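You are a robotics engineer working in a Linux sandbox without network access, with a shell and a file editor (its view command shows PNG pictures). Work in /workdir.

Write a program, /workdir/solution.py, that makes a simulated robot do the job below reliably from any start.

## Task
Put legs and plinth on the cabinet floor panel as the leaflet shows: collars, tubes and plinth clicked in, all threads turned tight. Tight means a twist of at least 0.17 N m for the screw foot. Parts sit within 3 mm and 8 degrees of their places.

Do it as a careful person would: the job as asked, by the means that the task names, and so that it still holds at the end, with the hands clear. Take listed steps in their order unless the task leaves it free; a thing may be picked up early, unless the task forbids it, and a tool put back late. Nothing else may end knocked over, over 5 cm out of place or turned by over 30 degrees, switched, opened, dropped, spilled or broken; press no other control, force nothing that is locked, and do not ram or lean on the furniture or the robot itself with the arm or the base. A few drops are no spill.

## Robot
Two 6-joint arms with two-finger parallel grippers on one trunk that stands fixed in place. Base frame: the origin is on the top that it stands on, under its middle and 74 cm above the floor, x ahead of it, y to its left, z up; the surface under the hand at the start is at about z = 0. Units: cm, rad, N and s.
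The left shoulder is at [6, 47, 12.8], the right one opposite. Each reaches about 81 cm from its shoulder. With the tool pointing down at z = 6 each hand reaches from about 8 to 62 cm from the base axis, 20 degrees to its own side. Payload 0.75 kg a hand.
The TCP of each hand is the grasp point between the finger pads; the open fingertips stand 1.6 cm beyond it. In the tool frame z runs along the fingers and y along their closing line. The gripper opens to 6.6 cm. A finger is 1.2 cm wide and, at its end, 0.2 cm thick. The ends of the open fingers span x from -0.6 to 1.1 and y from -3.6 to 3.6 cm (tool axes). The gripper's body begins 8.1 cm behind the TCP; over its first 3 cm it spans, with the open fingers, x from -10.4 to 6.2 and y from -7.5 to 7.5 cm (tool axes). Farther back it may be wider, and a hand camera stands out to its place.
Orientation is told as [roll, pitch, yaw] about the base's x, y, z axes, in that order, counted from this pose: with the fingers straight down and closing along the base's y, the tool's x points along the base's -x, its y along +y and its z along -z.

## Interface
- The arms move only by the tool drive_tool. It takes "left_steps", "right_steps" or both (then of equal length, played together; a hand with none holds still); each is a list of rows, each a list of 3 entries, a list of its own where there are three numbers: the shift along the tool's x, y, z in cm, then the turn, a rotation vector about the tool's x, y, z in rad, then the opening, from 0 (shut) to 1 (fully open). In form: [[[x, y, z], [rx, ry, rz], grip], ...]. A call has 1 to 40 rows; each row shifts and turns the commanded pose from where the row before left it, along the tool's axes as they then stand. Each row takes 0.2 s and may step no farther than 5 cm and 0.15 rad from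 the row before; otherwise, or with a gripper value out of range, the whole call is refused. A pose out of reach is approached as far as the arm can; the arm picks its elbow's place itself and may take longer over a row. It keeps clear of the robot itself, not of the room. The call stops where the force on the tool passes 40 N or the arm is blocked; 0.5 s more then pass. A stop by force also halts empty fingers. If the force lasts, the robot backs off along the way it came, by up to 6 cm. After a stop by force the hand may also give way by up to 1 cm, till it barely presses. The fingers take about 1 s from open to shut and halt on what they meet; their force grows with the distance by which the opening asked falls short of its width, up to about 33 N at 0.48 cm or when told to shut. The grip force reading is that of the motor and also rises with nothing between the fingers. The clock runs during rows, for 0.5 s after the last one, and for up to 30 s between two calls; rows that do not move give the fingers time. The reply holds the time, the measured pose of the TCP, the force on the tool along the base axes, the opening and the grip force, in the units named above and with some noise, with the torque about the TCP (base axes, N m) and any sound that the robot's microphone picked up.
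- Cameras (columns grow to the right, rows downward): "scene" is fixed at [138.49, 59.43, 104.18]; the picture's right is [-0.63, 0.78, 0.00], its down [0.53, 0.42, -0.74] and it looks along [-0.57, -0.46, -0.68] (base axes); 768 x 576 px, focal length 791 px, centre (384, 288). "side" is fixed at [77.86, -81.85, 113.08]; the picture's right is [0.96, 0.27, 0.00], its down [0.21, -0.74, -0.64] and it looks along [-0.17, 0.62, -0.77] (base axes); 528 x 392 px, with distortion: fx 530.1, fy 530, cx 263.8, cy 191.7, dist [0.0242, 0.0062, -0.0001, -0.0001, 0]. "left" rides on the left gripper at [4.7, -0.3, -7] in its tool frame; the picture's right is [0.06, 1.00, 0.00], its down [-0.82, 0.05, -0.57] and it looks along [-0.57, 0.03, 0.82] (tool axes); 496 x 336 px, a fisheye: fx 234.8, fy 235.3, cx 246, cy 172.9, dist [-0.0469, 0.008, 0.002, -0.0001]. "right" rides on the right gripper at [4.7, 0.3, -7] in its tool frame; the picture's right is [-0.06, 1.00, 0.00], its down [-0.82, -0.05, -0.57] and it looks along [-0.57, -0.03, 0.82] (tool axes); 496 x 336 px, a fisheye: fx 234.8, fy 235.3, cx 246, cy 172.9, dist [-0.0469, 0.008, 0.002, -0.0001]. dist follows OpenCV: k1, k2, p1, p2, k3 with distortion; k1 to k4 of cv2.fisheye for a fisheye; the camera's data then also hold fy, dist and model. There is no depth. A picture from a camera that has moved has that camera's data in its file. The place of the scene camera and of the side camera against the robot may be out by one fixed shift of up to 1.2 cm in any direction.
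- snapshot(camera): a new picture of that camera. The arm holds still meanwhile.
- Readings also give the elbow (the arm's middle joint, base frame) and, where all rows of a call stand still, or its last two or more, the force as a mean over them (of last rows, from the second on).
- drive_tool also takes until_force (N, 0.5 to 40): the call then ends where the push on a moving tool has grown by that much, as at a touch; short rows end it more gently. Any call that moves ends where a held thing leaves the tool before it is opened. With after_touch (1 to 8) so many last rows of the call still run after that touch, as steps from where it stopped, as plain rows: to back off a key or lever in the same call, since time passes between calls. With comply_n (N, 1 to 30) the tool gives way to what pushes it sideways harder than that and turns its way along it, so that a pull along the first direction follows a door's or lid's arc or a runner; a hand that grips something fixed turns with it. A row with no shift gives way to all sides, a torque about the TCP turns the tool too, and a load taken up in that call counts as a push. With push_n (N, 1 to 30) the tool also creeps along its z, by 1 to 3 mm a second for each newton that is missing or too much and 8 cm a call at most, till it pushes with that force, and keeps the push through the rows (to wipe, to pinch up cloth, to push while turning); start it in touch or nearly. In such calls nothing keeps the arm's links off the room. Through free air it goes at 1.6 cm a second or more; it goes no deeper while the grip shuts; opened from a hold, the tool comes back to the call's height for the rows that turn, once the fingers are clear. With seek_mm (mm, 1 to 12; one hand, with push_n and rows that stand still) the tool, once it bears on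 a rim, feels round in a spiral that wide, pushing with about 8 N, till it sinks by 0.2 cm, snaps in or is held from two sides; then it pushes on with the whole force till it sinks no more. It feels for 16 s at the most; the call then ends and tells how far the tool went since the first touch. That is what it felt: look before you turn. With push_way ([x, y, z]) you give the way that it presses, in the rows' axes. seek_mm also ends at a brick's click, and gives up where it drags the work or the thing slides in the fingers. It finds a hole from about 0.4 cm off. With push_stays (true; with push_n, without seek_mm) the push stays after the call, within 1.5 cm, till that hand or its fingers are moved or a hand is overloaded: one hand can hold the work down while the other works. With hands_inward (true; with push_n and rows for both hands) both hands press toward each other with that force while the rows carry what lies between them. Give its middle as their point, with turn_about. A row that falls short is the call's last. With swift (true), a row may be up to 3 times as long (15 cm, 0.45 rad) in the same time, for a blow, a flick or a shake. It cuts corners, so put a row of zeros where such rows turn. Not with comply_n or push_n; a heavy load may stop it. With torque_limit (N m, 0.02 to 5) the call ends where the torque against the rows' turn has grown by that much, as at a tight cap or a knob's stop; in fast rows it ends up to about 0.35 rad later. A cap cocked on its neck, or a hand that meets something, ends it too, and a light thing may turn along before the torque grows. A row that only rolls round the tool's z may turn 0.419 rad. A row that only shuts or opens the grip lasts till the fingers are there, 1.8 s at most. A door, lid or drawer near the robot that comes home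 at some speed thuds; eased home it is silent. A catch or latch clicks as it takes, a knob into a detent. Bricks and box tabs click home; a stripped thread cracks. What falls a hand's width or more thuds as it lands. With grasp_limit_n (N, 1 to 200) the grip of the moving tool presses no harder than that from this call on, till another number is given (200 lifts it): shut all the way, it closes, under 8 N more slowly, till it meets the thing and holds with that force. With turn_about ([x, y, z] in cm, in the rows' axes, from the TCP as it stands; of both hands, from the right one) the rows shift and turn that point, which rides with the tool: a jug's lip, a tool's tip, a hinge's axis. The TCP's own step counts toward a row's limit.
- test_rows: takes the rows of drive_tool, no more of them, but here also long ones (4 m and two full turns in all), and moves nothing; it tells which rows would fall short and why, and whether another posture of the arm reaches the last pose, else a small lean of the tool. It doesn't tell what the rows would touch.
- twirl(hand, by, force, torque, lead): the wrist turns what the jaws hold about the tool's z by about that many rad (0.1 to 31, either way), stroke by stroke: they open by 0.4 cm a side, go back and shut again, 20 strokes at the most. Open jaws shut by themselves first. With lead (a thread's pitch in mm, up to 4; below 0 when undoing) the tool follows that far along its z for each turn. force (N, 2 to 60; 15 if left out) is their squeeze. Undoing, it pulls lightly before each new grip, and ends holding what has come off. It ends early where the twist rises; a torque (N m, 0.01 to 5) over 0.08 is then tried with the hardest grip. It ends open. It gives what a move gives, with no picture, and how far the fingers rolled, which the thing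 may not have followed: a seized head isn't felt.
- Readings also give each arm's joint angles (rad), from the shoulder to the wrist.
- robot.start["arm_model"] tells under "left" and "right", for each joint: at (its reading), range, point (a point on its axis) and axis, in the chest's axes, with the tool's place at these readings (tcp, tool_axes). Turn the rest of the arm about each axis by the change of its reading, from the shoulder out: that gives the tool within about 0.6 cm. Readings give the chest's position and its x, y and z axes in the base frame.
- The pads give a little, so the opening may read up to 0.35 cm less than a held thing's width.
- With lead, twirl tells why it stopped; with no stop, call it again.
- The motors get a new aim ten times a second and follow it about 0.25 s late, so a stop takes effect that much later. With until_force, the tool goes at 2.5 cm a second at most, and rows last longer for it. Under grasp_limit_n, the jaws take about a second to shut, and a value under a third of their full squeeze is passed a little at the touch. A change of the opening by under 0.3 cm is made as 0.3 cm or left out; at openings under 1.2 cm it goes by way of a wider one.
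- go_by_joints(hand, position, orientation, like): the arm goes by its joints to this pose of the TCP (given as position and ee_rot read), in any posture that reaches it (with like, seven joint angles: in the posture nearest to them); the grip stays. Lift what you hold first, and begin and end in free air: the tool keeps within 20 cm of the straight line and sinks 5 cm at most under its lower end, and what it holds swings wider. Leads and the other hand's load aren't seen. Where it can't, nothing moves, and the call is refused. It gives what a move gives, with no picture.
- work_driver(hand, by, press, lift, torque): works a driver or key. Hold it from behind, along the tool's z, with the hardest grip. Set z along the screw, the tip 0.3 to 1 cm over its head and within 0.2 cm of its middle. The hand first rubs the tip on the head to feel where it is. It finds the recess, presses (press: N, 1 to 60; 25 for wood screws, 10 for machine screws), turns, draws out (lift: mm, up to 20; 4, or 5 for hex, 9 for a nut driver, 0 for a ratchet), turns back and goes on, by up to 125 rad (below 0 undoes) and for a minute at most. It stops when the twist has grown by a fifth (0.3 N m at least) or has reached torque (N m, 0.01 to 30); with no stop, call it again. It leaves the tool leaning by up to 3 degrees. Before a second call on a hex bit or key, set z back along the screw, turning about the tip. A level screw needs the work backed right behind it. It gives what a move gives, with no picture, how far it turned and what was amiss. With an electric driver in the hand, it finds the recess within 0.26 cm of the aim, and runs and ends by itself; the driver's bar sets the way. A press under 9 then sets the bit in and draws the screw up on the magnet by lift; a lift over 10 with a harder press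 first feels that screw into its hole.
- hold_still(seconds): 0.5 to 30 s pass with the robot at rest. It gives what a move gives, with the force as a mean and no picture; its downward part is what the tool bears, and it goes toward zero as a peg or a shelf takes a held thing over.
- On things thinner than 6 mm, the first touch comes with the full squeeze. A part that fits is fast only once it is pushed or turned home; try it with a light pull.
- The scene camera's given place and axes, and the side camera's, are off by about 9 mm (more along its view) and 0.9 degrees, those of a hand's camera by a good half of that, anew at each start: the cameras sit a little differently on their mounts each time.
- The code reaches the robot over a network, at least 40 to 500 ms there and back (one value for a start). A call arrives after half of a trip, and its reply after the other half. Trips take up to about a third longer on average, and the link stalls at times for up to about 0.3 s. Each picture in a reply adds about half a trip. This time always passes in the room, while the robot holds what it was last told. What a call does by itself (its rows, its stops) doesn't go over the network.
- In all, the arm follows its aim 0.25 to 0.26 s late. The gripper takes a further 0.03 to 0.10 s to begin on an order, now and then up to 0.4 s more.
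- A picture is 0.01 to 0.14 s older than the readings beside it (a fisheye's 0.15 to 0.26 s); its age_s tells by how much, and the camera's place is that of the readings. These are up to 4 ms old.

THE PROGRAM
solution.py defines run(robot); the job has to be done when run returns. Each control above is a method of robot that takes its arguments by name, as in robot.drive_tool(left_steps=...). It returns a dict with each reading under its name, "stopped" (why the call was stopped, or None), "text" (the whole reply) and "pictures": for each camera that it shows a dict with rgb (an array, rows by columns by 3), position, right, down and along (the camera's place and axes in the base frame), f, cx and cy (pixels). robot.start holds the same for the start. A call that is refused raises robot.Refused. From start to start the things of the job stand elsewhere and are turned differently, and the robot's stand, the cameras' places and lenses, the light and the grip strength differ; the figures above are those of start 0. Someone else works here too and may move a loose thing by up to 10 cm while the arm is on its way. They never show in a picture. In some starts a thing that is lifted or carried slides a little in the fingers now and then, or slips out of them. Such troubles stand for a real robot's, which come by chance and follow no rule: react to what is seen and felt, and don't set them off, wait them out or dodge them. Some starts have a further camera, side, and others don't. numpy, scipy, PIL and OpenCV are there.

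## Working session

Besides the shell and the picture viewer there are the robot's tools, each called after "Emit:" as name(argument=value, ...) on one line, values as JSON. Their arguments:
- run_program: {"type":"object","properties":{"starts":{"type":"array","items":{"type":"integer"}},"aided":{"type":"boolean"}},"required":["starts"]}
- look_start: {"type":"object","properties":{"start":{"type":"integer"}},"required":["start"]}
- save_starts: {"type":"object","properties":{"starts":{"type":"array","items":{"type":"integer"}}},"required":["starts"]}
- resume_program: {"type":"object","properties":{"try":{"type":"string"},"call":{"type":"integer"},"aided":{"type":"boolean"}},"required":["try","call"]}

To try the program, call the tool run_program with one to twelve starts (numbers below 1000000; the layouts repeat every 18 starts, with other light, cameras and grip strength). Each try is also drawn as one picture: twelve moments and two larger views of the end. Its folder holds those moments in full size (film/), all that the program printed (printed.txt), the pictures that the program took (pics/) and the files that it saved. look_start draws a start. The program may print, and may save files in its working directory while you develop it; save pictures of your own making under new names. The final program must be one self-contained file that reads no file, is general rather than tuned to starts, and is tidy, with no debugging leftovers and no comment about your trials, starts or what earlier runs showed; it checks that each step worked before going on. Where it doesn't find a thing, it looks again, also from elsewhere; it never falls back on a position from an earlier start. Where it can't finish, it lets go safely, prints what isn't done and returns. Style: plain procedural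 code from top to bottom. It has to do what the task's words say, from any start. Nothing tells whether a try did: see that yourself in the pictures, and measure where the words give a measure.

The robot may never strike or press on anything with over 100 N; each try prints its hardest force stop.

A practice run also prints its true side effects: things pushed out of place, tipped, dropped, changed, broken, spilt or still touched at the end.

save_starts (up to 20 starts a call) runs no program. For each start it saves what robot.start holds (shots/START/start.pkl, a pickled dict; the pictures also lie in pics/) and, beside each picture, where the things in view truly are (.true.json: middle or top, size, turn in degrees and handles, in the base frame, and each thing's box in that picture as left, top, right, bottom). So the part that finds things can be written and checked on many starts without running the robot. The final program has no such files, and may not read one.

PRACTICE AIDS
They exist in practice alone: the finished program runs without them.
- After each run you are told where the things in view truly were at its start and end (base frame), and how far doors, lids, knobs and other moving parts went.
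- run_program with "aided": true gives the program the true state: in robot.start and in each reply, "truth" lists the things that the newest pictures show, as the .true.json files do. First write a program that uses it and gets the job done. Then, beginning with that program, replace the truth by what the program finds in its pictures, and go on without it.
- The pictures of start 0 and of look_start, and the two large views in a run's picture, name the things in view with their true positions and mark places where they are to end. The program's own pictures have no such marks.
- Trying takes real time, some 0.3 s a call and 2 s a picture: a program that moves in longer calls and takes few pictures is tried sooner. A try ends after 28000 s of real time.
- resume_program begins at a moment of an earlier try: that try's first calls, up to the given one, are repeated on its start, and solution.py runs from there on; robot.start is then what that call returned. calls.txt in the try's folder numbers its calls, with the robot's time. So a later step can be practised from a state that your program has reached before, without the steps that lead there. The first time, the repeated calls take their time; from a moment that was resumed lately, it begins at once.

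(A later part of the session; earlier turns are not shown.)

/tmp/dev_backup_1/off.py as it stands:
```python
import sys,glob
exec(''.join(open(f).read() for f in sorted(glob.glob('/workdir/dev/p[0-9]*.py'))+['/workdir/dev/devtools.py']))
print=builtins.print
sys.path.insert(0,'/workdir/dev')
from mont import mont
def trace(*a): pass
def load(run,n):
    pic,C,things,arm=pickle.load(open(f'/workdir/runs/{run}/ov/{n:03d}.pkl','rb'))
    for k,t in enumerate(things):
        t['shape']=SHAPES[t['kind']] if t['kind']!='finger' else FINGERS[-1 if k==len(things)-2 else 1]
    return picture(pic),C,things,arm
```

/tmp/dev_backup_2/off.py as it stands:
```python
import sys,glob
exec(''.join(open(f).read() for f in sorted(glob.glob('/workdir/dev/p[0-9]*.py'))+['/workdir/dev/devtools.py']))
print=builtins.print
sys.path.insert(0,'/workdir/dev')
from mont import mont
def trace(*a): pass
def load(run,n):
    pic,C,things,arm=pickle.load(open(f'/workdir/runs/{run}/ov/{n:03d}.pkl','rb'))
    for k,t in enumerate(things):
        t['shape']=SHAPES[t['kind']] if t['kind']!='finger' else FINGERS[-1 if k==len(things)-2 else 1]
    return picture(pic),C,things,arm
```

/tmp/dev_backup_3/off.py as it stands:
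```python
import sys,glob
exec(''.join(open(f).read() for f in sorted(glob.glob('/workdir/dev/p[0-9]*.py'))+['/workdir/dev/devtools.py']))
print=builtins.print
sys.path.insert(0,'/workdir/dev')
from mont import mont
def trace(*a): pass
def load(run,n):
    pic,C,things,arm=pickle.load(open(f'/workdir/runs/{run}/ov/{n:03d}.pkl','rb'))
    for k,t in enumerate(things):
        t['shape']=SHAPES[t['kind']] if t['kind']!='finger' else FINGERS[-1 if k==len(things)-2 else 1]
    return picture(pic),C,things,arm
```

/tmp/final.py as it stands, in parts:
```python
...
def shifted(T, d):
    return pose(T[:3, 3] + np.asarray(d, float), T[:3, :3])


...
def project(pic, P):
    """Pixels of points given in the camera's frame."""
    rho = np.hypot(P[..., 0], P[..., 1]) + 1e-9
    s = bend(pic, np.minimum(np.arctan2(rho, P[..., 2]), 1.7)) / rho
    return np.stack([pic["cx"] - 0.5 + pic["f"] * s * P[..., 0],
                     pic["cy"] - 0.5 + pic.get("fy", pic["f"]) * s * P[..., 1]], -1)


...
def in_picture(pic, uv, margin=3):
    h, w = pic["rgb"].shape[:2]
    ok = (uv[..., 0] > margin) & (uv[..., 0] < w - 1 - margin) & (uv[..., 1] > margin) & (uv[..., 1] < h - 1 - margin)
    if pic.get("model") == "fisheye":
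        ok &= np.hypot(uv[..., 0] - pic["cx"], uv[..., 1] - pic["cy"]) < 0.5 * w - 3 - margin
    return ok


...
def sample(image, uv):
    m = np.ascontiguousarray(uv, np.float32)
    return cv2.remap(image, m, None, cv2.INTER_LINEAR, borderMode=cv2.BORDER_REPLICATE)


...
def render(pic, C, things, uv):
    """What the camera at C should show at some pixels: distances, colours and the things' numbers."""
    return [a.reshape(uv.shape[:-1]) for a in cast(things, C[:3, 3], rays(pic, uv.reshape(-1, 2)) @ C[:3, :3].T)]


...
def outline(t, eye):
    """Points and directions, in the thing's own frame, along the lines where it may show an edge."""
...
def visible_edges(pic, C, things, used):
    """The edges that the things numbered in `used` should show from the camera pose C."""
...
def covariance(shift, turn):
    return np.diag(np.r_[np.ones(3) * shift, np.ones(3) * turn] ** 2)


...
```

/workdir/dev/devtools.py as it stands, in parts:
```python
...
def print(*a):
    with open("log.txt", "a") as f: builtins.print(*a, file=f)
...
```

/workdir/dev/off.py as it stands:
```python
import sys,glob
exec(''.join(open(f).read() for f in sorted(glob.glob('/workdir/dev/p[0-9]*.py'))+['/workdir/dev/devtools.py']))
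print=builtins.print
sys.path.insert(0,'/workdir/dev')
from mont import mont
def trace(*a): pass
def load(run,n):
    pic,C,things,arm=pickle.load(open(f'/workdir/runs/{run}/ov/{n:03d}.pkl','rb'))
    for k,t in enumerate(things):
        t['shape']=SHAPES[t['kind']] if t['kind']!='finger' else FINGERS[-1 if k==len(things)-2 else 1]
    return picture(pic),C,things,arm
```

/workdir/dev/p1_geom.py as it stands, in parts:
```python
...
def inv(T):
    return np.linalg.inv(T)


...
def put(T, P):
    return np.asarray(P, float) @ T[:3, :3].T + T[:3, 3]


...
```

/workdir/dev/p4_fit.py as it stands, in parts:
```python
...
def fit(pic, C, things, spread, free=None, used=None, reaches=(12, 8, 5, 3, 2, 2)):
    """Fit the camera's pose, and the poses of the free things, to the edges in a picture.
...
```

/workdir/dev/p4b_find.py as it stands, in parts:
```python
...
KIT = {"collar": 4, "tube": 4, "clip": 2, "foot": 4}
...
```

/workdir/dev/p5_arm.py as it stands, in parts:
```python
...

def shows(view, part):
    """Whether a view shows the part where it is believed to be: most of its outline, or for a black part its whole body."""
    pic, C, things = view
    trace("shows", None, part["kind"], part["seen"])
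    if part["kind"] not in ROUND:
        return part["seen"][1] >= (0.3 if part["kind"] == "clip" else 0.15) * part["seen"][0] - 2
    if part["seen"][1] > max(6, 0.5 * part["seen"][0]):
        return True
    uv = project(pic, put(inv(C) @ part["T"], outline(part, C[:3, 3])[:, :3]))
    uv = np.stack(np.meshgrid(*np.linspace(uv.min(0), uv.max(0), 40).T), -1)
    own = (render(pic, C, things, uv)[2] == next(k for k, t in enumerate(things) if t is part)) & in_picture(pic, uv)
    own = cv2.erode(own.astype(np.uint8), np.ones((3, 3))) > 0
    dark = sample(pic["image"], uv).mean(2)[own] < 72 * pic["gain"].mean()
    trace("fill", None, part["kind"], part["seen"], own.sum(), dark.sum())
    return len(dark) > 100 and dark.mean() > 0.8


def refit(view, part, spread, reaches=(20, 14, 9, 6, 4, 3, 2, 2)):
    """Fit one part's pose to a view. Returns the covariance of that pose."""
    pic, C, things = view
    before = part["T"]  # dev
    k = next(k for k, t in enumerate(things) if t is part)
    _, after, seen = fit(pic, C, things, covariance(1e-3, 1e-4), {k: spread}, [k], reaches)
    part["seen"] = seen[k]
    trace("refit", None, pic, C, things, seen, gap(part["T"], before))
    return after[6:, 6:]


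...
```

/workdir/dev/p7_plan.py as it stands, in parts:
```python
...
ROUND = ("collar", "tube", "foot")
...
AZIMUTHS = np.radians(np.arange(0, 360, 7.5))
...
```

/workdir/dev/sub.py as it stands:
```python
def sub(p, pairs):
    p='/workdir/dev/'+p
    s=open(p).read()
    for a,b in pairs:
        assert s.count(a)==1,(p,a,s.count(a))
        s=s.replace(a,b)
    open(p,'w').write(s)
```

```bash
cd /workdir; ls runs | wc -l; ls runs | cut -c1-3 | uniq -c | tr '\n' ' '; echo; grep -h "MOVED" runs/*/log.txt | cut -c1-120 | head -40; grep -H "Setback" runs/0[12]*/log.txt runs/030*/log.txt | sed 's/runs.//;s/.log.txt//' | cut -c1-120 | uniq -c | tail -60; cat runs/*/log.txt | grep -c "  took "
```

```text
71
      1 003       1 004       1 005       1 006       2 007       2 008       1 009       1 010       1 011       1 012       1 013       1 014       1 015       1 016       4 017       6 018       1 019       1 020       8 021       8 022       1 023       1 024       8 025       1 026       1 027       1 028       1 029       1 030      12 031 
      1 021_start0:Setback: a clip does not get to its place.
      1 021_start0:Setback: a clip is not where it was seen.
      3 021_start0:Setback: a part is not to be found.
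      1 021_start10:Setback: a clip does not get to its place.
      1 021_start10:Setback: a clip is not where it was seen.
      3 021_start10:Setback: a part is not to be found.
      1 021_start13:Setback: a collar is not where it was seen.
      1 021_start13:Setback: a clip does not get to its place.
      1 021_start13:Setback: a clip is not where it was seen.
      3 021_start13:Setback: a part is not to be found.
      1 021_start15:Setback: row 1 steps farther than a row can; nothing moved.
      1 021_start15:Setback: row 18 steps farther than a row can; nothing moved.
      1 021_start15:Setback: the right arm does not reach [ 46.1 -32.1  11.5].
      1 021_start15:Setback: the right arm does not reach [ 45.9 -32.3  10.1].
      1 021_start15:Setback: the right arm does not reach [ 46.  -32.5  13.6].
      1 021_start20:Setback: a clip does not get to its place.
      1 021_start20:Setback: a clip is not where it was seen.
      3 021_start20:Setback: a part is not to be found.
      1 021_start5:Setback: a collar is not where it was seen.
      5 021_start5:Setback: a collar does not get to its place.
      5 021_start58:Setback: a part is not to be found.
      1 021_start7:Setback: a clip is not where it was seen.
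      1 021_start7:Setback: a clip does not get to its place.
      1 021_start7:Setback: a clip is not where it was seen.
      2 021_start7:Setback: a part is not to be found.
      1 022_start0:Setback: the fingers have no hold of a foot.
      2 022_start0:Setback: the left hand's picture does not match the kit.
      2 022_start0:Setback: a plinth is not where it was seen.
      4 022_start10:Setback: the fingers have no hold of a foot.
      2 022_start13:Setback: the fingers have no hold of a foot.
      1 022_start15:Setback: the fingers have no hold of a foot.
      2 022_start15:Setback: the left hand's picture does not match the kit.
      5 022_start20:Setback: the right hand's picture does not match the kit.
      2 022_start5:Setback: the fingers have no hold of a foot.
      1 022_start5:Setback: a foot does not go into its seat.
      5 022_start5:Setback: a part is not to be found.
      1 022_start58:Setback: a tube is not where it was seen.
      5 022_start58:Setback: a part is not to be found.
      2 022_start7:Setback: the fingers have no hold of a foot.
      2 025_start1004:Setback: a foot does not go down its thread.
      1 025_start1009:Setback: the right hand's picture does not match the kit.
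      1 025_start1011:Setback: a foot does not go down its thread.
      2 025_start1012:Setback: a foot does not go down its thread.
      2 025_start1015:Setback: a foot does not go down its thread.
      3 026_start1015:Setback: a foot is not where it was seen.
      2 026_start1015:Setback: a part is not to be found.
847
```

```bash
cd /workdir; python3 - <<'E'
import re,glob,numpy as np
for f in sorted(glob.glob('runs/02[25]*/log.txt')+glob.glob('runs/031*/log.txt')):
    out=[];kind=None;first=False
    for l in open(f):
        m=re.match(r'  took (\w+)',l)
        if m: kind=m[1];first=True
        m=re.match(r'  refit #(\d+).*change \[(.*?)\] \[(.*?)\]',l)
        if m and first:
            first=False
            d=np.array(m[2].split(),float);a=np.array(m[3].split(),float)
            if np.linalg.norm(d)>0.45 or np.linalg.norm(a)>6: out.append(f"{kind}#{m[1]} {np.linalg.norm(d):.2f}cm {np.linalg.norm(a):.0f}deg")
    print(f[5:-8],out)
E
tail -30 runs/031_start2028/printed.txt | cut -c1-250
```

```text
022_start0 ['foot#181 0.45cm 4deg']
022_start10 ['clip#88 0.10cm 6deg']
022_start13 []
022_start15 []
022_start20 []
022_start5 []
022_start58 []
022_start7 []
025_start1000 []
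025_start1004 []
025_start1005 ['foot#192 0.46cm 4deg']
025_start1009 []
025_start1011 []
025_start1012 ['tube#71 0.55cm 2deg']
025_start1015 ['foot#310 0.54cm 2deg']
025_start1016 []
031_start2016 ['tube#70 0.50cm 2deg']
031_start2018 []
031_start2021 []
031_start2022 ['clip#102 0.74cm 1deg', 'foot#190 0.47cm 3deg']
031_start2023 []
031_start2025 []
031_start2026 ['foot#173 0.49cm 4deg']
031_start2027 []
031_start2028 ['foot#124 0.57cm 2deg']
031_start2029 []
031_start2032 []
031_start2033 ['tube#56 0.46cm 2deg']
```

```bash
cd /workdir; python3 - <<'E'
import re,glob,numpy as np
for f in sorted(glob.glob('runs/031*/log.txt')):
    print(f[9:-8])
    row=[]
    for l in open(f):
        m=re.match(r'  strokes (.*)',l)
        if m:
            if row: print('   ',' '.join(row))
            row=[m[1]+' :']
        m=re.match(r'  stroke 0 \S+ \[(.*?)\]',l)
        if m: row.append('i'+m[1].split(',')[2].strip())
        m=re.match(r'  tight (\d+) (\S+)',l)
        if m: row.append(f'{m[1]}:{float(m[2]):.2f}')
    if row: print('   ',' '.join(row))
E
```

```text
start2016
    right 1.0 [1.05 0.52] : i-0.06 i-0.07 12:0.48 12:0.53
    right 0.9 [ 1.55 -0.29] : i0.23 i0.2 12:0.43 12:0.49
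    left 0.8 [ 0.21 -1.1 ] : i0.08 i0.13 12:0.21 12:-0.05 12:0.19 12:-0.06 14:0.27 14:0.30
    left 0.8 [ 0.48 -1.61] : i0.1 i0.13 12:0.13 12:0.18 12:0.21 12:0.26 14:0.29
start2018
    right 1.0 [1.04 0.52] : i0.14 i-0.13 12:-0.09 12:-0.29 12:-0.16 12:-0.05 14:-0.01 14:0.04 14:-0.33 16:-0.22 16:0.11
    right 1.0 [1.17 0.52] : i0.07 i0.05 12:0.10 12:-0.15 12:0.12 12:-0.20 14:0.17 14:0.06 14:0.18 16:0.22 16:0.29
    right 1.0 [1.17 0.51] : i0.08 i0.1 12:-0.16 12:-0.08 12:0.18 12:0.01 14:0.25 14:-0.07 14:0.08 16:0.19 16:-0.10
    right 0.9 [0.91 0.52] : i0.07 i0.06 12:-0.11 12:-0.13 12:-0.21 12:0.07 14:0.10 14:0.25 14:0.21 16:0.26
    right 0.9 [ 1.56 -0.28] : i0.17 i0.2 12:0.35 12:0.42
    left 0.8 [ 0.22 -1.09] : i0.1 i0.09 12:0.32 12:0.32
    left 0.8 [ 0.5  -1.59] : i0.15 i-0.03 12:0.24 12:0.28
start2021
    right 1.0 [1.05 0.53] : i0.02 i-0.07 12:0.20 12:0.32 12:0.31
    right 0.9 [ 1.57 -0.26] : i-0.01 i0.2 12:0.36 12:0.12 12:0.32
    left 0.8 [ 0.23 -1.08] : i0.1 i0.11 12:0.45 12:0.35
    left 0.8 [ 0.51 -1.58] : i0.16 i0.13 12:0.45 12:0.30
start2022
    right 1.0 [1.03 0.51] : i0.09 i0.04 12:0.15 12:0.02 12:-0.11 12:0.13 14:0.15 14:0.07 14:0.27 16:0.40
    right 0.9 [ 1.55 -0.28] : i0.23 i0.25 12:0.25 12:0.52
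    left 0.8 [ 0.22 -1.09] : i-0.04 i0.02 12:0.30 12:0.32
    left 0.8 [ 0.48 -1.61] : i-0.01 i-0.16 12:0.53 12:0.48
start2023
start2025
    right 1.0 [1.04 0.52] : i-0.06 i-0.07 12:0.54 12:0.49
    right 0.9 [ 1.55 -0.29] : i0.17 i0.15 12:0.00 12:0.22 12:-0.12 12:0.34 14:0.52
    left 0.8 [ 0.22 -1.09] : i0.12 i0.18 12:0.34 12:0.29
    left 0.5 [ 0.5  -1.59] : i0.07 i0.07 12:0.53 12:0.38
start2026
    right 1.0 [1.05 0.52] : i-0.07 i-0.07 12:0.58 12:0.53
    right 0.9 [ 1.67 -0.29] : i0.23 i0.23 12:0.50 12:0.49
    left 0.8 [ 0.24 -1.2 ] : i0.15 i0.12 12:0.33 12:0.41
    left 0.5 [ 0.53 -1.56] : i0.04 i0.07 12:0.09 12:0.31 12:0.32
start2027
    right 1.0 [1.03 0.51] : i0.14 i0.12 12:-0.03 12:-0.02 12:-0.03 12:0.14 14:-0.10 14:-0.12 14:0.12 16:-0.05 16:0.00
    right 0.9 [1.02 0.5 ] : i0.07 i-0.03 12:-0.19 12:0.18 12:0.14 12:0.07 14:0.18 14:0.21 14:0.26 16:-0.11 16:0.34
    right 0.9 [ 1.53 -0.3 ] : i0.23 i0.25 12:0.47 12:0.50
    left 0.8 [ 0.21 -1.1 ] : i0.08 i0.11 12:0.28 12:0.23
    left 0.8 [ 0.48 -1.61] : i0.15 i0.19 12:0.43 12:0.40
start2028
    right 1.0 [1.15 0.5 ] : i0.09 i0.07 12:0.30 12:0.29
    right 0.9 [ 1.66 -0.3 ] : i0.23 i0.22 12:0.41 12:0.54
    left 0.8 [ 0.22 -1.22] : i0.1 i0.11 12:0.11 12:0.05 12:0.30 12:0.11 14:0.40
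    left 0.5 [ 0.51 -1.59] : i0.1 i0.05 12:0.30 12:0.25
start2029
    right 1.0 [1.16 0.51] : i-0.05 i0.03 12:0.41 12:0.54
    right 0.9 [ 1.67 -0.29] : i0.24 i0.23 12:0.03 12:0.30 12:0.28
    left 0.8 [ 0.22 -1.22] : i0.21 i0.12 12:0.15 12:-0.29 12:-0.13 12:-0.01 14:0.25 14:0.16 14:0.21 16:0.18 16:0.28
    left 0.5 [ 0.49 -1.6 ] : i0.06 i0.08 12:0.40 12:0.41
start2032
    right 1.0 [1.18 0.53] : i-0.12 i-0.1 12:0.53 12:0.62
    right 0.9 [ 1.68 -0.28] : i0.16 i0.16 12:0.34 12:0.34
    left 0.8 [ 0.22 -1.22] : i0.12 i-0.05 12:0.42 12:0.41
    left 0.4 [ 0.51 -1.59] : i0.05 i0.02 12:0.18 12:0.25 12:0.28
start2033
    right 1.0 [0.9  0.51] : i0.01 i0.09 12:0.20 12:0.18 12:0.10 12:0.12 14:0.20 14:0.24 14:0.11 16:0.22 16:0.34
    right 0.9 [ 1.56 -0.28] : i0.17 i0.21 12:0.30 12:0.12 12:0.24
    left 0.8 [ 0.23 -1.08] : i0.09 i0.1 12:0.19 12:-0.18 12:0.02 12:0.11 14:0.21 14:0.06 14:0.19 16:0.28 16:0.28
    left 0.5 [ 0.52 -1.58] : i0.02 i-0.02 12:0.33 12:0.19 12:0.20 12:0.17 14:0.31
```

```bash
cd /workdir; for s in 2016 2032 2018 2027; do echo == $s; awk '/strokes right/{n++} n==1 && /stroke (0|1[0-9]) /' runs/031_start$s/log.txt | head -12; done; cat dev/t20.py; head -c 600 runs/031_start2018/calls.txt; echo; grep -n "grasp_limit_n\": 12\|grasp_limit_n=12" runs/031_start2018/calls.txt | head -2 | cut -c1-900
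```

```text
== 2016
  stroke 0 6.59 [-0.17, 0.4, -0.06] [-0.07 -0.01 -0.14]
  stroke 0 6.59 [-0.19, 0.36, -0.07] [ 0.05 -0.04 -0.15]
  stroke 12 5.09 [0.02, 0.32, 0.42] [ 0.04 -0.03 -0.11]
  stroke 12 5.09 [0.2, 0.11, 0.47] [ 0.02 -0.03 -0.14]
== 2032
  stroke 0 6.59 [-0.2, 0.3, -0.12] [-0.09  0.04 -0.05]
  stroke 0 6.59 [-0.16, 0.3, -0.1] [-0.07  0.03 -0.18]
  stroke 12 5.1 [0.15, 0.27, 0.43] [-0.04  0.03 -0.2 ]
  stroke 12 5.08 [0.26, -0.05, 0.52] [ 0.04  0.09 -0.08]
== 2018
  stroke 0 6.61 [0.24, -0.16, 0.14] [ 0.06  0.03 -0.35]
  stroke 0 6.61 [-0.14, 0.3, -0.13] [ 0.03  0.01 -0.29]
  stroke 12 5.05 [-0.06, -0.07, 0.05] [ 0.06  0.07 -0.07]
  stroke 12 5.05 [-0.29, 0.05, -0.15] [ 0.05  0.05 -0.06]
  stroke 12 5.05 [-0.08, 0.0, -0.02] [ 0.01  0.03 -0.05]
  stroke 12 5.05 [-0.03, -0.3, 0.09] [ 0.    0.06 -0.  ]
  stroke 14 5.05 [-0.16, -0.01, 0.13] [ 0.04  0.08 -0.02]
  stroke 14 5.05 [0.06, -0.17, 0.18] [ 0.08  0.03 -0.08]
  stroke 14 5.05 [-0.17, -0.28, -0.19] [ 0.04  0.04 -0.01]
  stroke 16 5.05 [-0.26, -0.09, -0.08] [ 0.07  0.05 -0.02]
  stroke 16 5.05 [0.18, 0.08, 0.25] [ 0.07  0.07 -0.06]
== 2027
  stroke 0 6.6 [0.27, -0.27, 0.14] [ 0.01  0.07 -0.16]
  stroke 0 6.6 [0.29, -0.26, 0.12] [ 0.01  0.06 -0.11]
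  stroke 12 5.07 [0.16, -0.42, 0.11] [-0.03  0.04 -0.19]
  stroke 12 5.07 [0.11, -0.47, 0.12] [ 0.02  0.07 -0.19]
  stroke 12 5.07 [-0.15, 0.06, 0.11] [ 0.03  0.11 -0.15]
  stroke 12 5.07 [0.22, -0.12, 0.28] [ 0.11  0.09 -0.11]
  stroke 14 5.07 [-0.2, 0.39, 0.04] [ 0.05  0.08 -0.16]
  stroke 14 5.07 [0.12, -0.53, 0.02] [-0.02  0.03 -0.21]
  stroke 14 5.07 [0.29, -0.23, 0.26] [ 0.04  0.07 -0.08]
  stroke 16 5.07 [-0.11, 0.4, 0.09] [ 0.03  0.07 -0.15]
  stroke 16 5.07 [-0.12, 0.19, 0.14] [ 0.06  0.08 -0.14]
from off import *
import re
for d in sorted(glob.glob('/workdir/runs/02[5-8]_*')):
    cur=None; out=[]
    for l in open(d+'/log.txt'):
        if l.startswith('  strokes'):
            m=re.match(r'\s*strokes (\w+) (\S+) \[(.*)\]',l); a=[float(x) for x in m[3].split()]
            cur={'hand':m[1],'tilt':float(m[2]),'az':a,'s':[]}; out.append(cur)
        elif l.startswith('  stroke '):
            m=re.match(r'\s*stroke (\d+) (\S+) \[(.*?)\]',l); cur['s'].append((int(m[1]),float(m[2]),np.array([float(x) for x in m[3].split(',')])))
    for c in out:
        sq=[s[0] for s in c['s']]
        if 0 not in sq: continue
        n=int(round((c['az'][0]-c['az'][1])/AZIMUTHS[1]))+1; az=c['az'][0]-AZIMUTHS[1]*np.arange(n); mid=n//2; ae=az[max(mid-2,0):mid+3][-1]
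        k=sq.index(0); t=c['tilt']
        def roll(M,a): return M[2]-np.tan(t)*(M[0]*np.cos(a)+M[1]*np.sin(a))
        light=[roll(s[2],az[-1]) for s in c['s'][:k]]
        print(d[-4:],c['hand'][0],f'{t:.1f}','light',*[f'{x:.2f}' for x in light[:2]+light[-3:]],'|',*[f"{s[0]}:{roll(s[2],ae):.2f}" for s in c['s'][k:]],'| Mz',*[f"{s[2][2]:.2f}" for s in c['s'][k:]])
1 0.1 s snapshot
2 3.4 s snapshot
3 4.6 s go_by_joints
4 6.9 s drive_tool
5 7.7 s go_by_joints
6 11.1 s drive_tool
7 11.1 s snapshot
8 14.7 s drive_tool
9 14.8 s snapshot
10 16.4 s drive_tool
11 17.2 s go_by_joints
12 20.7 s drive_tool
13 20.8 s snapshot
14 24.6 s drive_tool
15 24.6 s snapshot
16 26.9 s drive_tool
17 26.9 s snapshot
18 35.2 s hold_still
19 42.1 s go_by_joints
20 47.1 s drive_tool
21 47.2 s snapshot
22 49.8 s drive_tool
23 49.9 s snapshot
24 52.2 s drive_tool
25 52.2 s snapshot
26 54.4 s drive_tool
27 56.0 s drive_tool
28 61.1 s drive_tool
29 61.1 s snapshot
30 63.1 s drive_too
```

```bash
cd /workdir/dev; cat > t23.py <<'E'
from off import *
import re
rows=[]
for d in sorted(glob.glob('/workdir/runs/031_*')):
    cur=None; out=[]
    for l in open(d+'/log.txt'):
        if l.startswith('  strokes'):
            m=re.match(r'\s*strokes (\w+) (\S+) \[(.*)\]',l); a=[float(x) for x in m[3].split()]
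            cur={'hand':m[1],'tilt':float(m[2]),'az':a,'s':[]}; out.append(cur)
        elif l.startswith('  stroke '):
            m=re.match(r'\s*stroke (\d+) (\S+) \[(.*?)\]',l); cur['s'].append((int(m[1]),float(m[2]),np.array([float(x) for x in m[3].split(',')])))
    for c in out:
        sq=[s[0] for s in c['s']]
        if 0 not in sq: continue
        n=int(round((c['az'][0]-c['az'][1])/AZIMUTHS[1]))+1; az=c['az'][0]-AZIMUTHS[1]*np.arange(n); mid=n//2; ae=az[max(mid-2,0):mid+3][-1]
        k=sq.index(0); t=c['tilt']
        def roll(M,a): return M[2]-np.tan(t)*(M[0]*np.cos(a)+M[1]*np.sin(a))
        light=[roll(s[2],az[-1]) for s in c['s'][:k]]
        foot=(c['hand'],n>7 if c['hand']=='right' else n>14)
        rows.append((foot,d[-4:],f'{t:.1f}','light',*[f'{x:.2f}' for x in light[:3]+light[-2:]],'|',*[f"{s[0]}:{roll(s[2],ae):.2f}" for s in c['s'][k:]]))
for r in sorted(rows,key=lambda r:r[0]): print(r[0][0][0],int(r[0][1]),*r[1:])
E
python3 t23.py
```

```text
l 0 2016 0.8 light -0.07 -0.11 -0.12 0.10 0.10 | 0:-0.08 0:-0.07 12:0.27 12:0.20 12:0.08 12:0.05 14:0.25 14:0.24
l 0 2018 0.8 light -0.11 -0.16 -0.09 0.19 0.08 | 0:-0.10 0:-0.06 12:0.27 12:0.15
l 0 2021 0.8 light -0.13 -0.07 -0.08 0.19 0.14 | 0:-0.06 0:-0.05 12:0.26 12:0.32
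l 0 2022 0.8 light 0.07 -0.14 -0.07 0.05 0.09 | 0:-0.11 0:-0.06 12:0.05 12:0.16
l 0 2025 0.8 light -0.11 -0.17 -0.11 0.12 0.12 | 0:-0.09 0:-0.06 12:0.29 12:0.26
l 0 2026 0.8 light -0.06 0.06 -0.18 0.08 0.12 | 0:-0.11 0:-0.10 12:0.25 12:0.34
l 0 2027 0.8 light 0.01 -0.06 0.03 0.18 0.08 | 0:-0.13 0:-0.11 12:0.44 12:0.39
l 0 2028 0.8 light -0.17 -0.17 -0.11 0.08 0.11 | 0:-0.13 0:-0.14 12:0.12 12:0.23 12:0.15 12:0.20 14:0.25
l 0 2029 0.8 light -0.10 -0.05 0.01 0.09 0.14 | 0:-0.01 0:-0.13 12:0.17 12:0.30 12:0.01 12:0.01 14:0.15 14:0.30 14:0.29 16:0.32 16:0.31
l 0 2032 0.8 light -0.06 -0.06 -0.13 0.05 0.16 | 0:-0.17 0:-0.08 12:0.24 12:0.24
l 0 2033 0.8 light -0.07 -0.15 -0.09 0.06 0.09 | 0:-0.09 0:-0.08 12:0.10 12:0.08 12:-0.15 12:0.07 14:0.12 14:0.01 14:0.01 16:0.17 16:0.14
l 1 2016 0.8 light 0.05 0.07 0.16 0.15 0.34 | 0:-0.15 0:-0.09 12:0.04 12:0.08 12:-0.05 12:0.24 14:0.13
l 1 2018 0.8 light -0.03 0.11 0.05 0.12 0.21 | 0:-0.09 0:-0.12 12:0.10 12:0.13
l 1 2021 0.8 light 0.15 0.01 0.14 -0.04 0.33 | 0:-0.03 0:-0.08 12:0.32 12:0.24
l 1 2022 0.8 light 0.01 0.10 0.11 0.08 0.22 | 0:-0.14 0:-0.11 12:0.24 12:0.28
l 1 2025 0.5 light 0.07 0.07 0.10 0.05 0.21 | 0:-0.03 0:-0.05 12:0.47 12:0.39
l 1 2026 0.5 light 0.05 -0.04 -0.05 0.08 0.16 | 0:-0.04 0:0.02 12:0.21 12:0.28 12:0.29
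l 1 2027 0.8 light 0.11 0.13 0.20 0.24 0.29 | 0:-0.08 0:-0.02 12:0.27 12:0.26
l 1 2028 0.5 light 0.01 -0.03 -0.03 -0.01 0.11 | 0:0.01 0:-0.04 12:0.29 12:0.28
l 1 2029 0.5 light -0.04 0.03 0.05 0.01 0.22 | 0:-0.05 0:-0.02 12:0.42 12:0.42
l 1 2032 0.4 light 0.02 0.04 0.04 -0.03 0.15 | 0:-0.01 0:-0.06 12:0.23 12:0.20 12:0.27
l 1 2033 0.5 light -0.10 0.03 -0.05 -0.10 0.14 | 0:0.02 0:-0.10 12:0.22 12:0.17 12:0.14 12:0.17 14:0.37
r 0 2016 1.0 light -0.18 -0.21 -0.18 -0.11 -0.04 | 0:-0.14 0:-0.10 12:0.14 12:0.11
r 0 2018 1.0 light -0.29 -0.18 -0.14 -0.05 -0.13 | 0:-0.06 0:-0.17 12:0.19 12:0.20 12:0.09 12:0.36 14:0.35 14:0.23 14:0.26 16:0.34 16:-0.06
r 0 2018 1.0 light | 0:-0.13 0:-0.00 12:0.27 12:0.30 12:0.00 12:0.17 14:-0.09 14:-0.06 14:-0.01 16:0.13 16:0.05
r 0 2018 1.0 light | 0:-0.10 0:-0.03 12:0.11 12:0.09 12:-0.02 12:0.33 14:0.18 14:-0.11 14:0.03 16:0.15 16:0.28
r 0 2018 0.9 light | 0:-0.09 0:-0.03 12:0.22 12:0.19 12:0.16 12:0.15 14:0.16 14:0.21 14:0.18 16:0.18
r 0 2021 1.0 light -0.06 -0.13 -0.11 -0.02 -0.03 | 0:-0.03 0:-0.10 12:0.01 12:0.15 12:0.19
r 0 2022 1.0 light -0.24 -0.15 -0.10 -0.08 -0.09 | 0:-0.06 0:0.01 12:-0.01 12:-0.12 12:0.25 12:-0.04 14:0.00 14:-0.01 14:0.06 16:0.06
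r 0 2025 1.0 light -0.20 -0.14 -0.19 -0.06 -0.02 | 0:-0.10 0:-0.15 12:0.13 12:0.25
r 0 2026 1.0 light -0.08 -0.07 -0.09 0.21 0.06 | 0:-0.11 0:-0.07 12:0.17 12:-0.03
r 0 2027 1.0 light -0.24 -0.28 -0.26 0.02 -0.15 | 0:-0.02 0:-0.08 12:0.21 12:0.33 12:0.27 12:0.07 14:0.02 14:0.26 14:0.04 16:-0.06 16:0.16
r 0 2027 0.9 light | 0:-0.05 0:-0.04 12:0.28 12:0.26 12:0.18 12:0.03 14:0.20 14:0.15 14:0.25 16:0.06 16:0.26
r 0 2028 1.0 light -0.11 -0.21 -0.10 -0.12 -0.06 | 0:-0.08 0:-0.17 12:0.08 12:0.18
r 0 2029 1.0 light -0.30 -0.11 -0.16 0.17 -0.06 | 0:-0.08 0:-0.11 12:0.17 12:0.20
r 0 2032 1.0 light -0.01 0.07 -0.21 -0.09 -0.05 | 0:-0.08 0:-0.12 12:0.02 12:0.21
r 0 2033 1.0 light -0.08 -0.05 -0.06 -0.10 -0.15 | 0:-0.02 0:-0.11 12:0.13 12:0.17 12:0.07 12:0.03 14:0.14 14:0.19 14:0.11 16:0.26 16:0.20
r 1 2016 0.9 light 0.12 0.14 0.17 0.20 0.25 | 0:0.05 0:-0.14 12:0.20 12:0.26
r 1 2018 0.9 light 0.01 0.06 0.12 0.14 0.44 | 0:-0.16 0:-0.08 12:0.21 12:0.26
r 1 2021 0.9 light 0.13 -0.01 0.13 0.14 0.22 | 0:-0.10 0:-0.10 12:0.30 12:0.17 12:0.34
r 1 2022 0.9 light 0.01 0.09 0.04 0.19 0.29 | 0:-0.11 0:-0.04 12:0.20 12:0.35
r 1 2025 0.9 light 0.30 0.24 0.28 0.27 0.06 | 0:-0.11 0:-0.13 12:0.19 12:0.16 12:0.15 12:0.33 14:0.31
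r 1 2026 0.9 light 0.22 0.18 0.15 0.28 0.14 | 0:-0.12 0:-0.05 12:0.31 12:0.30
r 1 2027 0.9 light 0.16 0.08 0.21 0.27 0.45 | 0:-0.09 0:0.11 12:0.32 12:0.37
r 1 2028 0.9 light 0.06 0.31 0.07 0.25 0.32 | 0:-0.12 0:-0.11 12:0.20 12:0.36
r 1 2029 0.9 light 0.11 0.16 0.11 0.30 0.11 | 0:-0.07 0:-0.09 12:0.22 12:0.19 12:0.19
r 1 2032 0.9 light 0.15 -0.02 0.10 0.34 0.40 | 0:-0.11 0:-0.14 12:0.26 12:0.28
r 1 2033 0.9 light -0.09 0.02 0.13 0.26 0.29 | 0:-0.04 0:-0.11 12:0.27 12:0.15 12:0.15
```

```bash
cd /workdir/dev; cat > t24.py <<'E'
from off import *
import re
G=[]
for d in sorted(glob.glob('/workdir/runs/031_*')+glob.glob('/workdir/runs/02[7-9]_*')+glob.glob('/workdir/runs/030_*')):
    cur=None; out=[]
    for l in open(d+'/log.txt'):
        if l.startswith('  strokes'):
            m=re.match(r'\s*strokes (\w+) (\S+) \[(.*)\]',l); a=[float(x) for x in m[3].split()]
            cur={'hand':m[1],'tilt':float(m[2]),'az':a,'s':[]}; out.append(cur)
        elif l.startswith('  stroke '):
            m=re.match(r'\s*stroke (\d+) (\S+) \[(.*?)\]',l); cur['s'].append((int(m[1]),float(m[2]),np.array([float(x) for x in m[3].split(',')])))
    for c in out:
        sq=[s[0] for s in c['s']]
        if sq.count(0)!=2: continue
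        n=int(round((c['az'][0]-c['az'][1])/AZIMUTHS[1]))+1; az=c['az'][0]-AZIMUTHS[1]*np.arange(n); mid=n//2; ae=az[max(mid-2,0):mid+3][-1]
        k=sq.index(0); t=c['tilt']
        M=np.array([s[2] for s in c['s'][k:]]); h=M[:,0]*np.cos(ae)+M[:,1]*np.sin(ae)
        L=np.array([s[2] for s in c['s'][:k]]).reshape(-1,3); hl=L[:,0]*np.cos(az[-1])+L[:,1]*np.sin(az[-1])
        G.append(((c['hand'],n>7 if c['hand']=='right' else n>14),t,M[:,2],h,np.array(sq[k:]),L[:,2],hl))
for al in (0,.25,.5,.65,.8,1,1.2):
    line=f'{al:4.2f}'
    for foot in sorted(set(g[0] for g in G)):
        v=[];idl=[]
        for f,t,z,h,sq,_,_ in G:
            if f!=foot: continue
            e=z-al*np.tan(t)*h; v+=list((e[2:]-e[:2].mean())[sq[2:]==12][:2]); idl.append(e[0]-e[1])
        line+=f' | {foot[0][0]}{int(foot[1])} {np.mean(v):.2f}±{np.std(v):.2f} idle±{np.std(idl)/1.41:.3f}'
    print(line)
E
python3 t24.py
```

```text
0.00 | l0 0.26±0.19 idle±0.043 | l1 0.32±0.19 idle±0.046 | r0 0.22±0.26 idle±0.056 | r1 0.29±0.22 idle±0.041
0.25 | l0 0.28±0.15 idle±0.034 | l1 0.31±0.16 idle±0.039 | r0 0.22±0.19 idle±0.046 | r1 0.30±0.18 idle±0.036
0.50 | l0 0.29±0.12 idle±0.028 | l1 0.31±0.13 idle±0.034 | r0 0.22±0.14 idle±0.040 | r1 0.30±0.14 idle±0.039
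0.65 | l0 0.30±0.10 idle±0.027 | l1 0.31±0.12 idle±0.033 | r0 0.22±0.12 idle±0.040 | r1 0.30±0.12 idle±0.044
0.80 | l0 0.31±0.09 idle±0.029 | l1 0.30±0.11 idle±0.034 | r0 0.22±0.11 idle±0.042 | r1 0.31±0.10 idle±0.051
1.00 | l0 0.33±0.10 idle±0.034 | l1 0.30±0.10 idle±0.038 | r0 0.22±0.11 idle±0.048 | r1 0.31±0.08 idle±0.061
1.20 | l0 0.34±0.11 idle±0.041 | l1 0.30±0.09 idle±0.043 | r0 0.22±0.15 idle±0.056 | r1 0.32±0.07 idle±0.072
```

```bash
cd /workdir/dev; cat > t25.py <<'E'
from off import *
import re
def outline_share(view, part, thr=0.06):
    pic, C, things = view
    edges = visible_edges(pic, C, things, [next(k for k, t in enumerate(things) if t is part)])
    if not len(edges["uv"]): return 0,0
    steps = np.arange(-6, 6.1, 0.5)
    line = np.log(sample(cv2.GaussianBlur(pic["image"], (0, 0), 0.8), edges["uv"][:, None] + edges["normal"][:, None] * steps[:, None]) + 15)
    change = np.linalg.norm(line[:, 4:] - line[:, :-4], axis=2)
    near = change[:, abs(steps[2:-2]) <= 1.5].max(1)
    found = (near > thr) & (near > 0.7 * change.max(1))
    return (found @ edges["weight"]) / edges["weight"].sum(), edges["weight"].sum()
R={'clip':[],'plinth':[]}
rnd=np.random.default_rng(0)
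for d in sorted(glob.glob('/workdir/runs/031_*')+glob.glob('/workdir/runs/025_*')):
    for l in open(d+'/log.txt'):
        m=re.match(r'  look #(\d+)',l)
        if m: n=int(m[1])
        m=re.match(r'  shows (clip|plinth) \[\s*(\S+)\s+(\S+?)\s*\]',l)
        if m:
            pic,C,things,arm=load(d.split('/')[-1],n)
            tool=C@inv(arm['mount'])
            part=min((t for t in things if t['kind']==m[1] and 'hole' not in t),key=lambda t:np.linalg.norm((t['T']-tool)[:2,3]))
            a=outline_share((pic,C,things),part); T=part['T']; o=[]
            for _ in range(4):
                ang=rnd.uniform(0,6.28) if m[1]=='clip' else rnd.choice([0,np.pi]); r=rnd.uniform(1.5,6)
                part['T']=shifted(T,[r*np.cos(ang),r*np.sin(ang),0]); o.append(outline_share((pic,C,things),part))
            R[m[1]].append((a[0],a[1],float(m[3])/max(float(m[2]),1),max(x[0] for x in o if x[1]>10 or x is o[0]),d[-4:],n))
for k,v in R.items():
    a=np.array([r[:4] for r in v]); print(k,len(a),'true pct',np.percentile(a[:,0],[0,1,5,25,50]),'n',np.percentile(a[:,1],[0,5,50]),'old',np.percentile(a[:,2],[0,1,5,25,50]),'false',np.percentile(a[:,3],[50,90,99,100]))
    for r in sorted(v)[:6]: print('  ',np.round(r[:4],2),r[4:])
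E
python3 t25.py
```

```text
clip 188 true pct [0.27 0.73 0.77 0.85 0.9 ] n [ 97.   129.17 176.  ] old [0.01 0.26 0.43 0.58 0.68] false [0.33 0.45 0.55 0.56]
   [  0.27 177.     0.01   0.42] ('2028', 84)
   [  0.71 119.     0.6    0.22] ('1000', 95)
   [  0.73 162.     0.58   0.23] ('2026', 91)
   [  0.73 146.     0.6    0.19] ('1005', 87)
   [  0.74 161.     0.56   0.36] ('1015', 91)
   [  0.75 188.     0.61   0.13] ('1009', 87)
plinth 66 true pct [0.51 0.52 0.63 0.74 0.85] n [19.66 32.32 69.32] old [0.01 0.05 0.14 0.34 0.65] false [0.27 0.57 0.87 0.93]
   [ 0.51 59.17  0.43  0.21] ('2033', 270)
   [ 0.53 75.26  0.41  0.3 ] ('2033', 280)
   [ 0.53 73.72  0.44  0.51] ('2033', 290)
   [ 0.61 63.35  0.21  0.16] ('2018', 297)
   [ 0.67 34.51  0.35  0.14] ('2028', 244)
   [ 0.68 45.18  0.51  0.5 ] ('1009', 341)
```

```bash
cd /workdir/dev; python3 - <<'E'
from sub import sub
sub('p5_arm.py',[('''def shows(view, part):
    """Whether a view shows the part where it is believed to be: most of its outline, or for a black part its whole body."""
    pic, C, things = view
    trace("shows", None, part["kind"], part["seen"])
    if part["kind"] not in ROUND:
        return part["seen"][1] >= (0.3 if part["kind"] == "clip" else 0.15) * part["seen"][0] - 2
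    if part["seen"][1] > max(6, 0.5 * part["seen"][0]):
        return True
    uv = project(pic, put(inv(C) @ part["T"], outline(part, C[:3, 3])[:, :3]))
    uv = np.stack(np.meshgrid(*np.linspace(uv.min(0), uv.max(0), 40).T), -1)
    own = (render(pic, C, things, uv)[2] == next(k for k, t in enumerate(things) if t is part)) & in_picture(pic, uv)
    own = cv2.erode(own.astype(np.uint8), np.ones((3, 3))) > 0
    dark = sample(pic["image"], uv).mean(2)[own] < 72 * pic["gain"].mean()
    trace("fill", None, part["kind"], part["seen"], own.sum(), dark.sum())
    return len(dark) > 100 and dark.mean() > 0.8
''','''def number_of(things, part):
    return next(k for k, t in enumerate(things) if t is part)


def traced_share(pic, C, things, part):
    """The share of a part's outline along which the picture changes, however the part is lit."""
    edges, steps = visible_edges(pic, C, things, [number_of(things, part)]), np.arange(-6, 6.1, 0.5)
    if len(edges["uv"]) < 5:
        return 0.0
    line = np.log(sample(cv2.GaussianBlur(pic["image"], (0, 0), 0.8), edges["uv"][:, None] + edges["normal"][:, None] * steps[:, None]) + 15)
    change = np.linalg.norm(line[:, 4:] - line[:, :-4], axis=2)
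    near = change[:, np.abs(steps[2:-2]) <= 1.5].max(1)
    return np.average((near > 0.06) & (near > 0.7 * change.max(1)), weights=edges["weight"])


def black_share(pic, C, things, part):
    """The share of a part's body that the picture shows black."""
    uv = project(pic, put(inv(C) @ part["T"], outline(part, C[:3, 3])[:, :3]))
    uv = np.stack(np.meshgrid(*np.linspace(uv.min(0), uv.max(0), 40).T), -1)
    own = (render(pic, C, things, uv)[2] == number_of(things, part)) & in_picture(pic, uv)
    own = cv2.erode(own.astype(np.uint8), np.ones((3, 3))) > 0
    return np.sum(sample(pic["image"], uv).mean(2)[own] < 72 * pic["gain"].mean()) / max(own.sum(), 100)


def shows(view, part):
    """Whether a view shows the part where it is believed to be: by its edges' colours, or in shadow by its body or outline."""
    trace("shows", None, part["kind"], part["seen"])
    if part["seen"][1] > max(6, 0.5 * part["seen"][0]):
        return True
    if part["kind"] in ROUND:
        return black_share(*view, part) > 0.8
    return traced_share(*view, part) > (0.6 if part["kind"] == "clip" else 0.4)
'''),
('''    k = next(k for k, t in enumerate(things) if t is part)
    _, after''','''    k = number_of(things, part)
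    _, after''')])
E
cat > t26.py <<'E'
from off import *
import re
rows=[]
for d in sorted(glob.glob('/workdir/runs/031_*'))[int(sys.argv[1])::2]:
    done=set()
    for l in open(d+'/log.txt'):
        m=re.match(r'  look #(\d+)',l)
        if m: n=int(m[1])
        m=re.match(r'  shows (\w+) ',l)
        if m and n not in done:
            done.add(n)
            pic,C,things,arm=load(d.split('/')[-1],n)
            used=[k for k,t in enumerate(things) if t['kind']!='finger' and not t.get('held')]
            _,_,seen=fit(pic,C,things,covariance(1e-4,1e-5),None,used,(2,))
            for k,t in enumerate(things):
                if t['kind'] in KIT and 'hole' not in t and seen[k,0]>8:
                    s=black_share(pic,C,things,t) if t['kind'] in ROUND else traced_share(pic,C,things,t)
                    rows.append((d[-4:],n,t['kind'],seen[k,0],seen[k,1]/seen[k,0],s,traced_share(pic,C,things,t),np.linalg.norm((t['T']-C)[:3,3])))
pickle.dump(rows,open(f'/tmp/t26_{sys.argv[1]}.pkl','wb'))
E
(python3 t26.py 0 & python3 t26.py 1; wait); python3 - <<'E'
import pickle,numpy as np
rows=pickle.load(open('/tmp/t26_0.pkl','rb'))+pickle.load(open('/tmp/t26_1.pkl','rb'))
print(len(rows))
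for r in sorted(rows):
    if r[4]<=0.5 and r[5]<(0.6 if r[2]=='clip' else 0.8) and (r[3]>15): print(r[:3],np.round(r[3:],2))
E
```

```text
2255
('2016', 9, 'collar') [16.75  0.39  0.33  1.   21.83]
('2018', 222, 'foot') [30.5   0.49  0.61  1.   34.03]
('2022', 50, 'collar') [8.499e+01 0.000e+00 1.000e-02 9.000e-02 1.359e+01]
('2025', 9, 'collar') [18.07  0.44  0.44  1.   23.07]
('2025', 36, 'collar') [47.    0.    0.    0.19 14.93]
('2025', 177, 'foot') [29.25  0.42  0.66  1.   34.17]
('2026', 169, 'foot') [24.96  0.34  0.68  0.97 32.64]
('2028', 84, 'clip') [1.770e+02 3.000e-02 2.700e-01 2.700e-01 1.063e+01]
('2029', 167, 'foot') [15.95  0.44  0.59  1.   34.27]
('2033', 9, 'collar') [17.57  0.37  0.76  1.   21.8 ]
```

```bash
cd /workdir/dev; python3 - <<'E'
import pickle,numpy as np
np.set_printoptions(suppress=True,precision=2)
rows=pickle.load(open('/tmp/t26_0.pkl','rb'))+pickle.load(open('/tmp/t26_1.pkl','rb'))
for k in ('collar','tube','foot','clip'):
    a=np.array([r[3:] for r in rows if r[2]==k]); print(k,len(a),np.percentile(a[:,3],[0,.5,1,5,25,50]))
for r in sorted(rows,key=lambda r:r[6])[:16]: print(r[:3],np.array(r[3:]))
E
```

```text
collar 573 [0.09 0.37 0.65 0.83 0.95 1.  ]
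tube 1048 [0.71 0.79 0.81 0.88 0.99 1.  ]
foot 470 [0.52 0.58 0.6  0.78 0.97 0.99]
clip 164 [0.27 0.59 0.66 0.78 0.85 0.9 ]
('2022', 50, 'collar') [84.99  0.    0.01  0.09 13.59]
('2025', 36, 'collar') [47.    0.    0.    0.19 14.93]
('2028', 84, 'clip') [177.     0.03   0.27   0.27  10.63]
('2025', 34, 'collar') [10.95  0.09  0.15  0.37 17.63]
('2018', 19, 'collar') [49.    0.16  0.99  0.37 12.54]
('2018', 223, 'foot') [13.98  0.77  0.77  0.52 32.91]
('2018', 110, 'foot') [ 8.15  1.    0.63  0.57 42.13]
('2026', 114, 'foot') [ 8.05  0.93  0.61  0.58 42.05]
('2026', 170, 'foot') [11.    0.87  0.76  0.58 31.51]
('2018', 224, 'foot') [ 9.49  0.82  0.91  0.6  32.23]
('2032', 164, 'foot') [13.72  0.77  0.88  0.61 33.22]
('2028', 122, 'foot') [ 9.96  0.91  0.86  0.61 31.07]
('2021', 19, 'collar') [36.27  0.83  1.    0.61 11.67]
('2033', 187, 'foot') [ 9.54  0.74  0.91  0.63 32.03]
('2016', 173, 'foot') [ 9.91  0.83  0.86  0.64 32.18]
('2027', 190, 'foot') [ 8.5   0.3   0.91  0.64 30.81]
```

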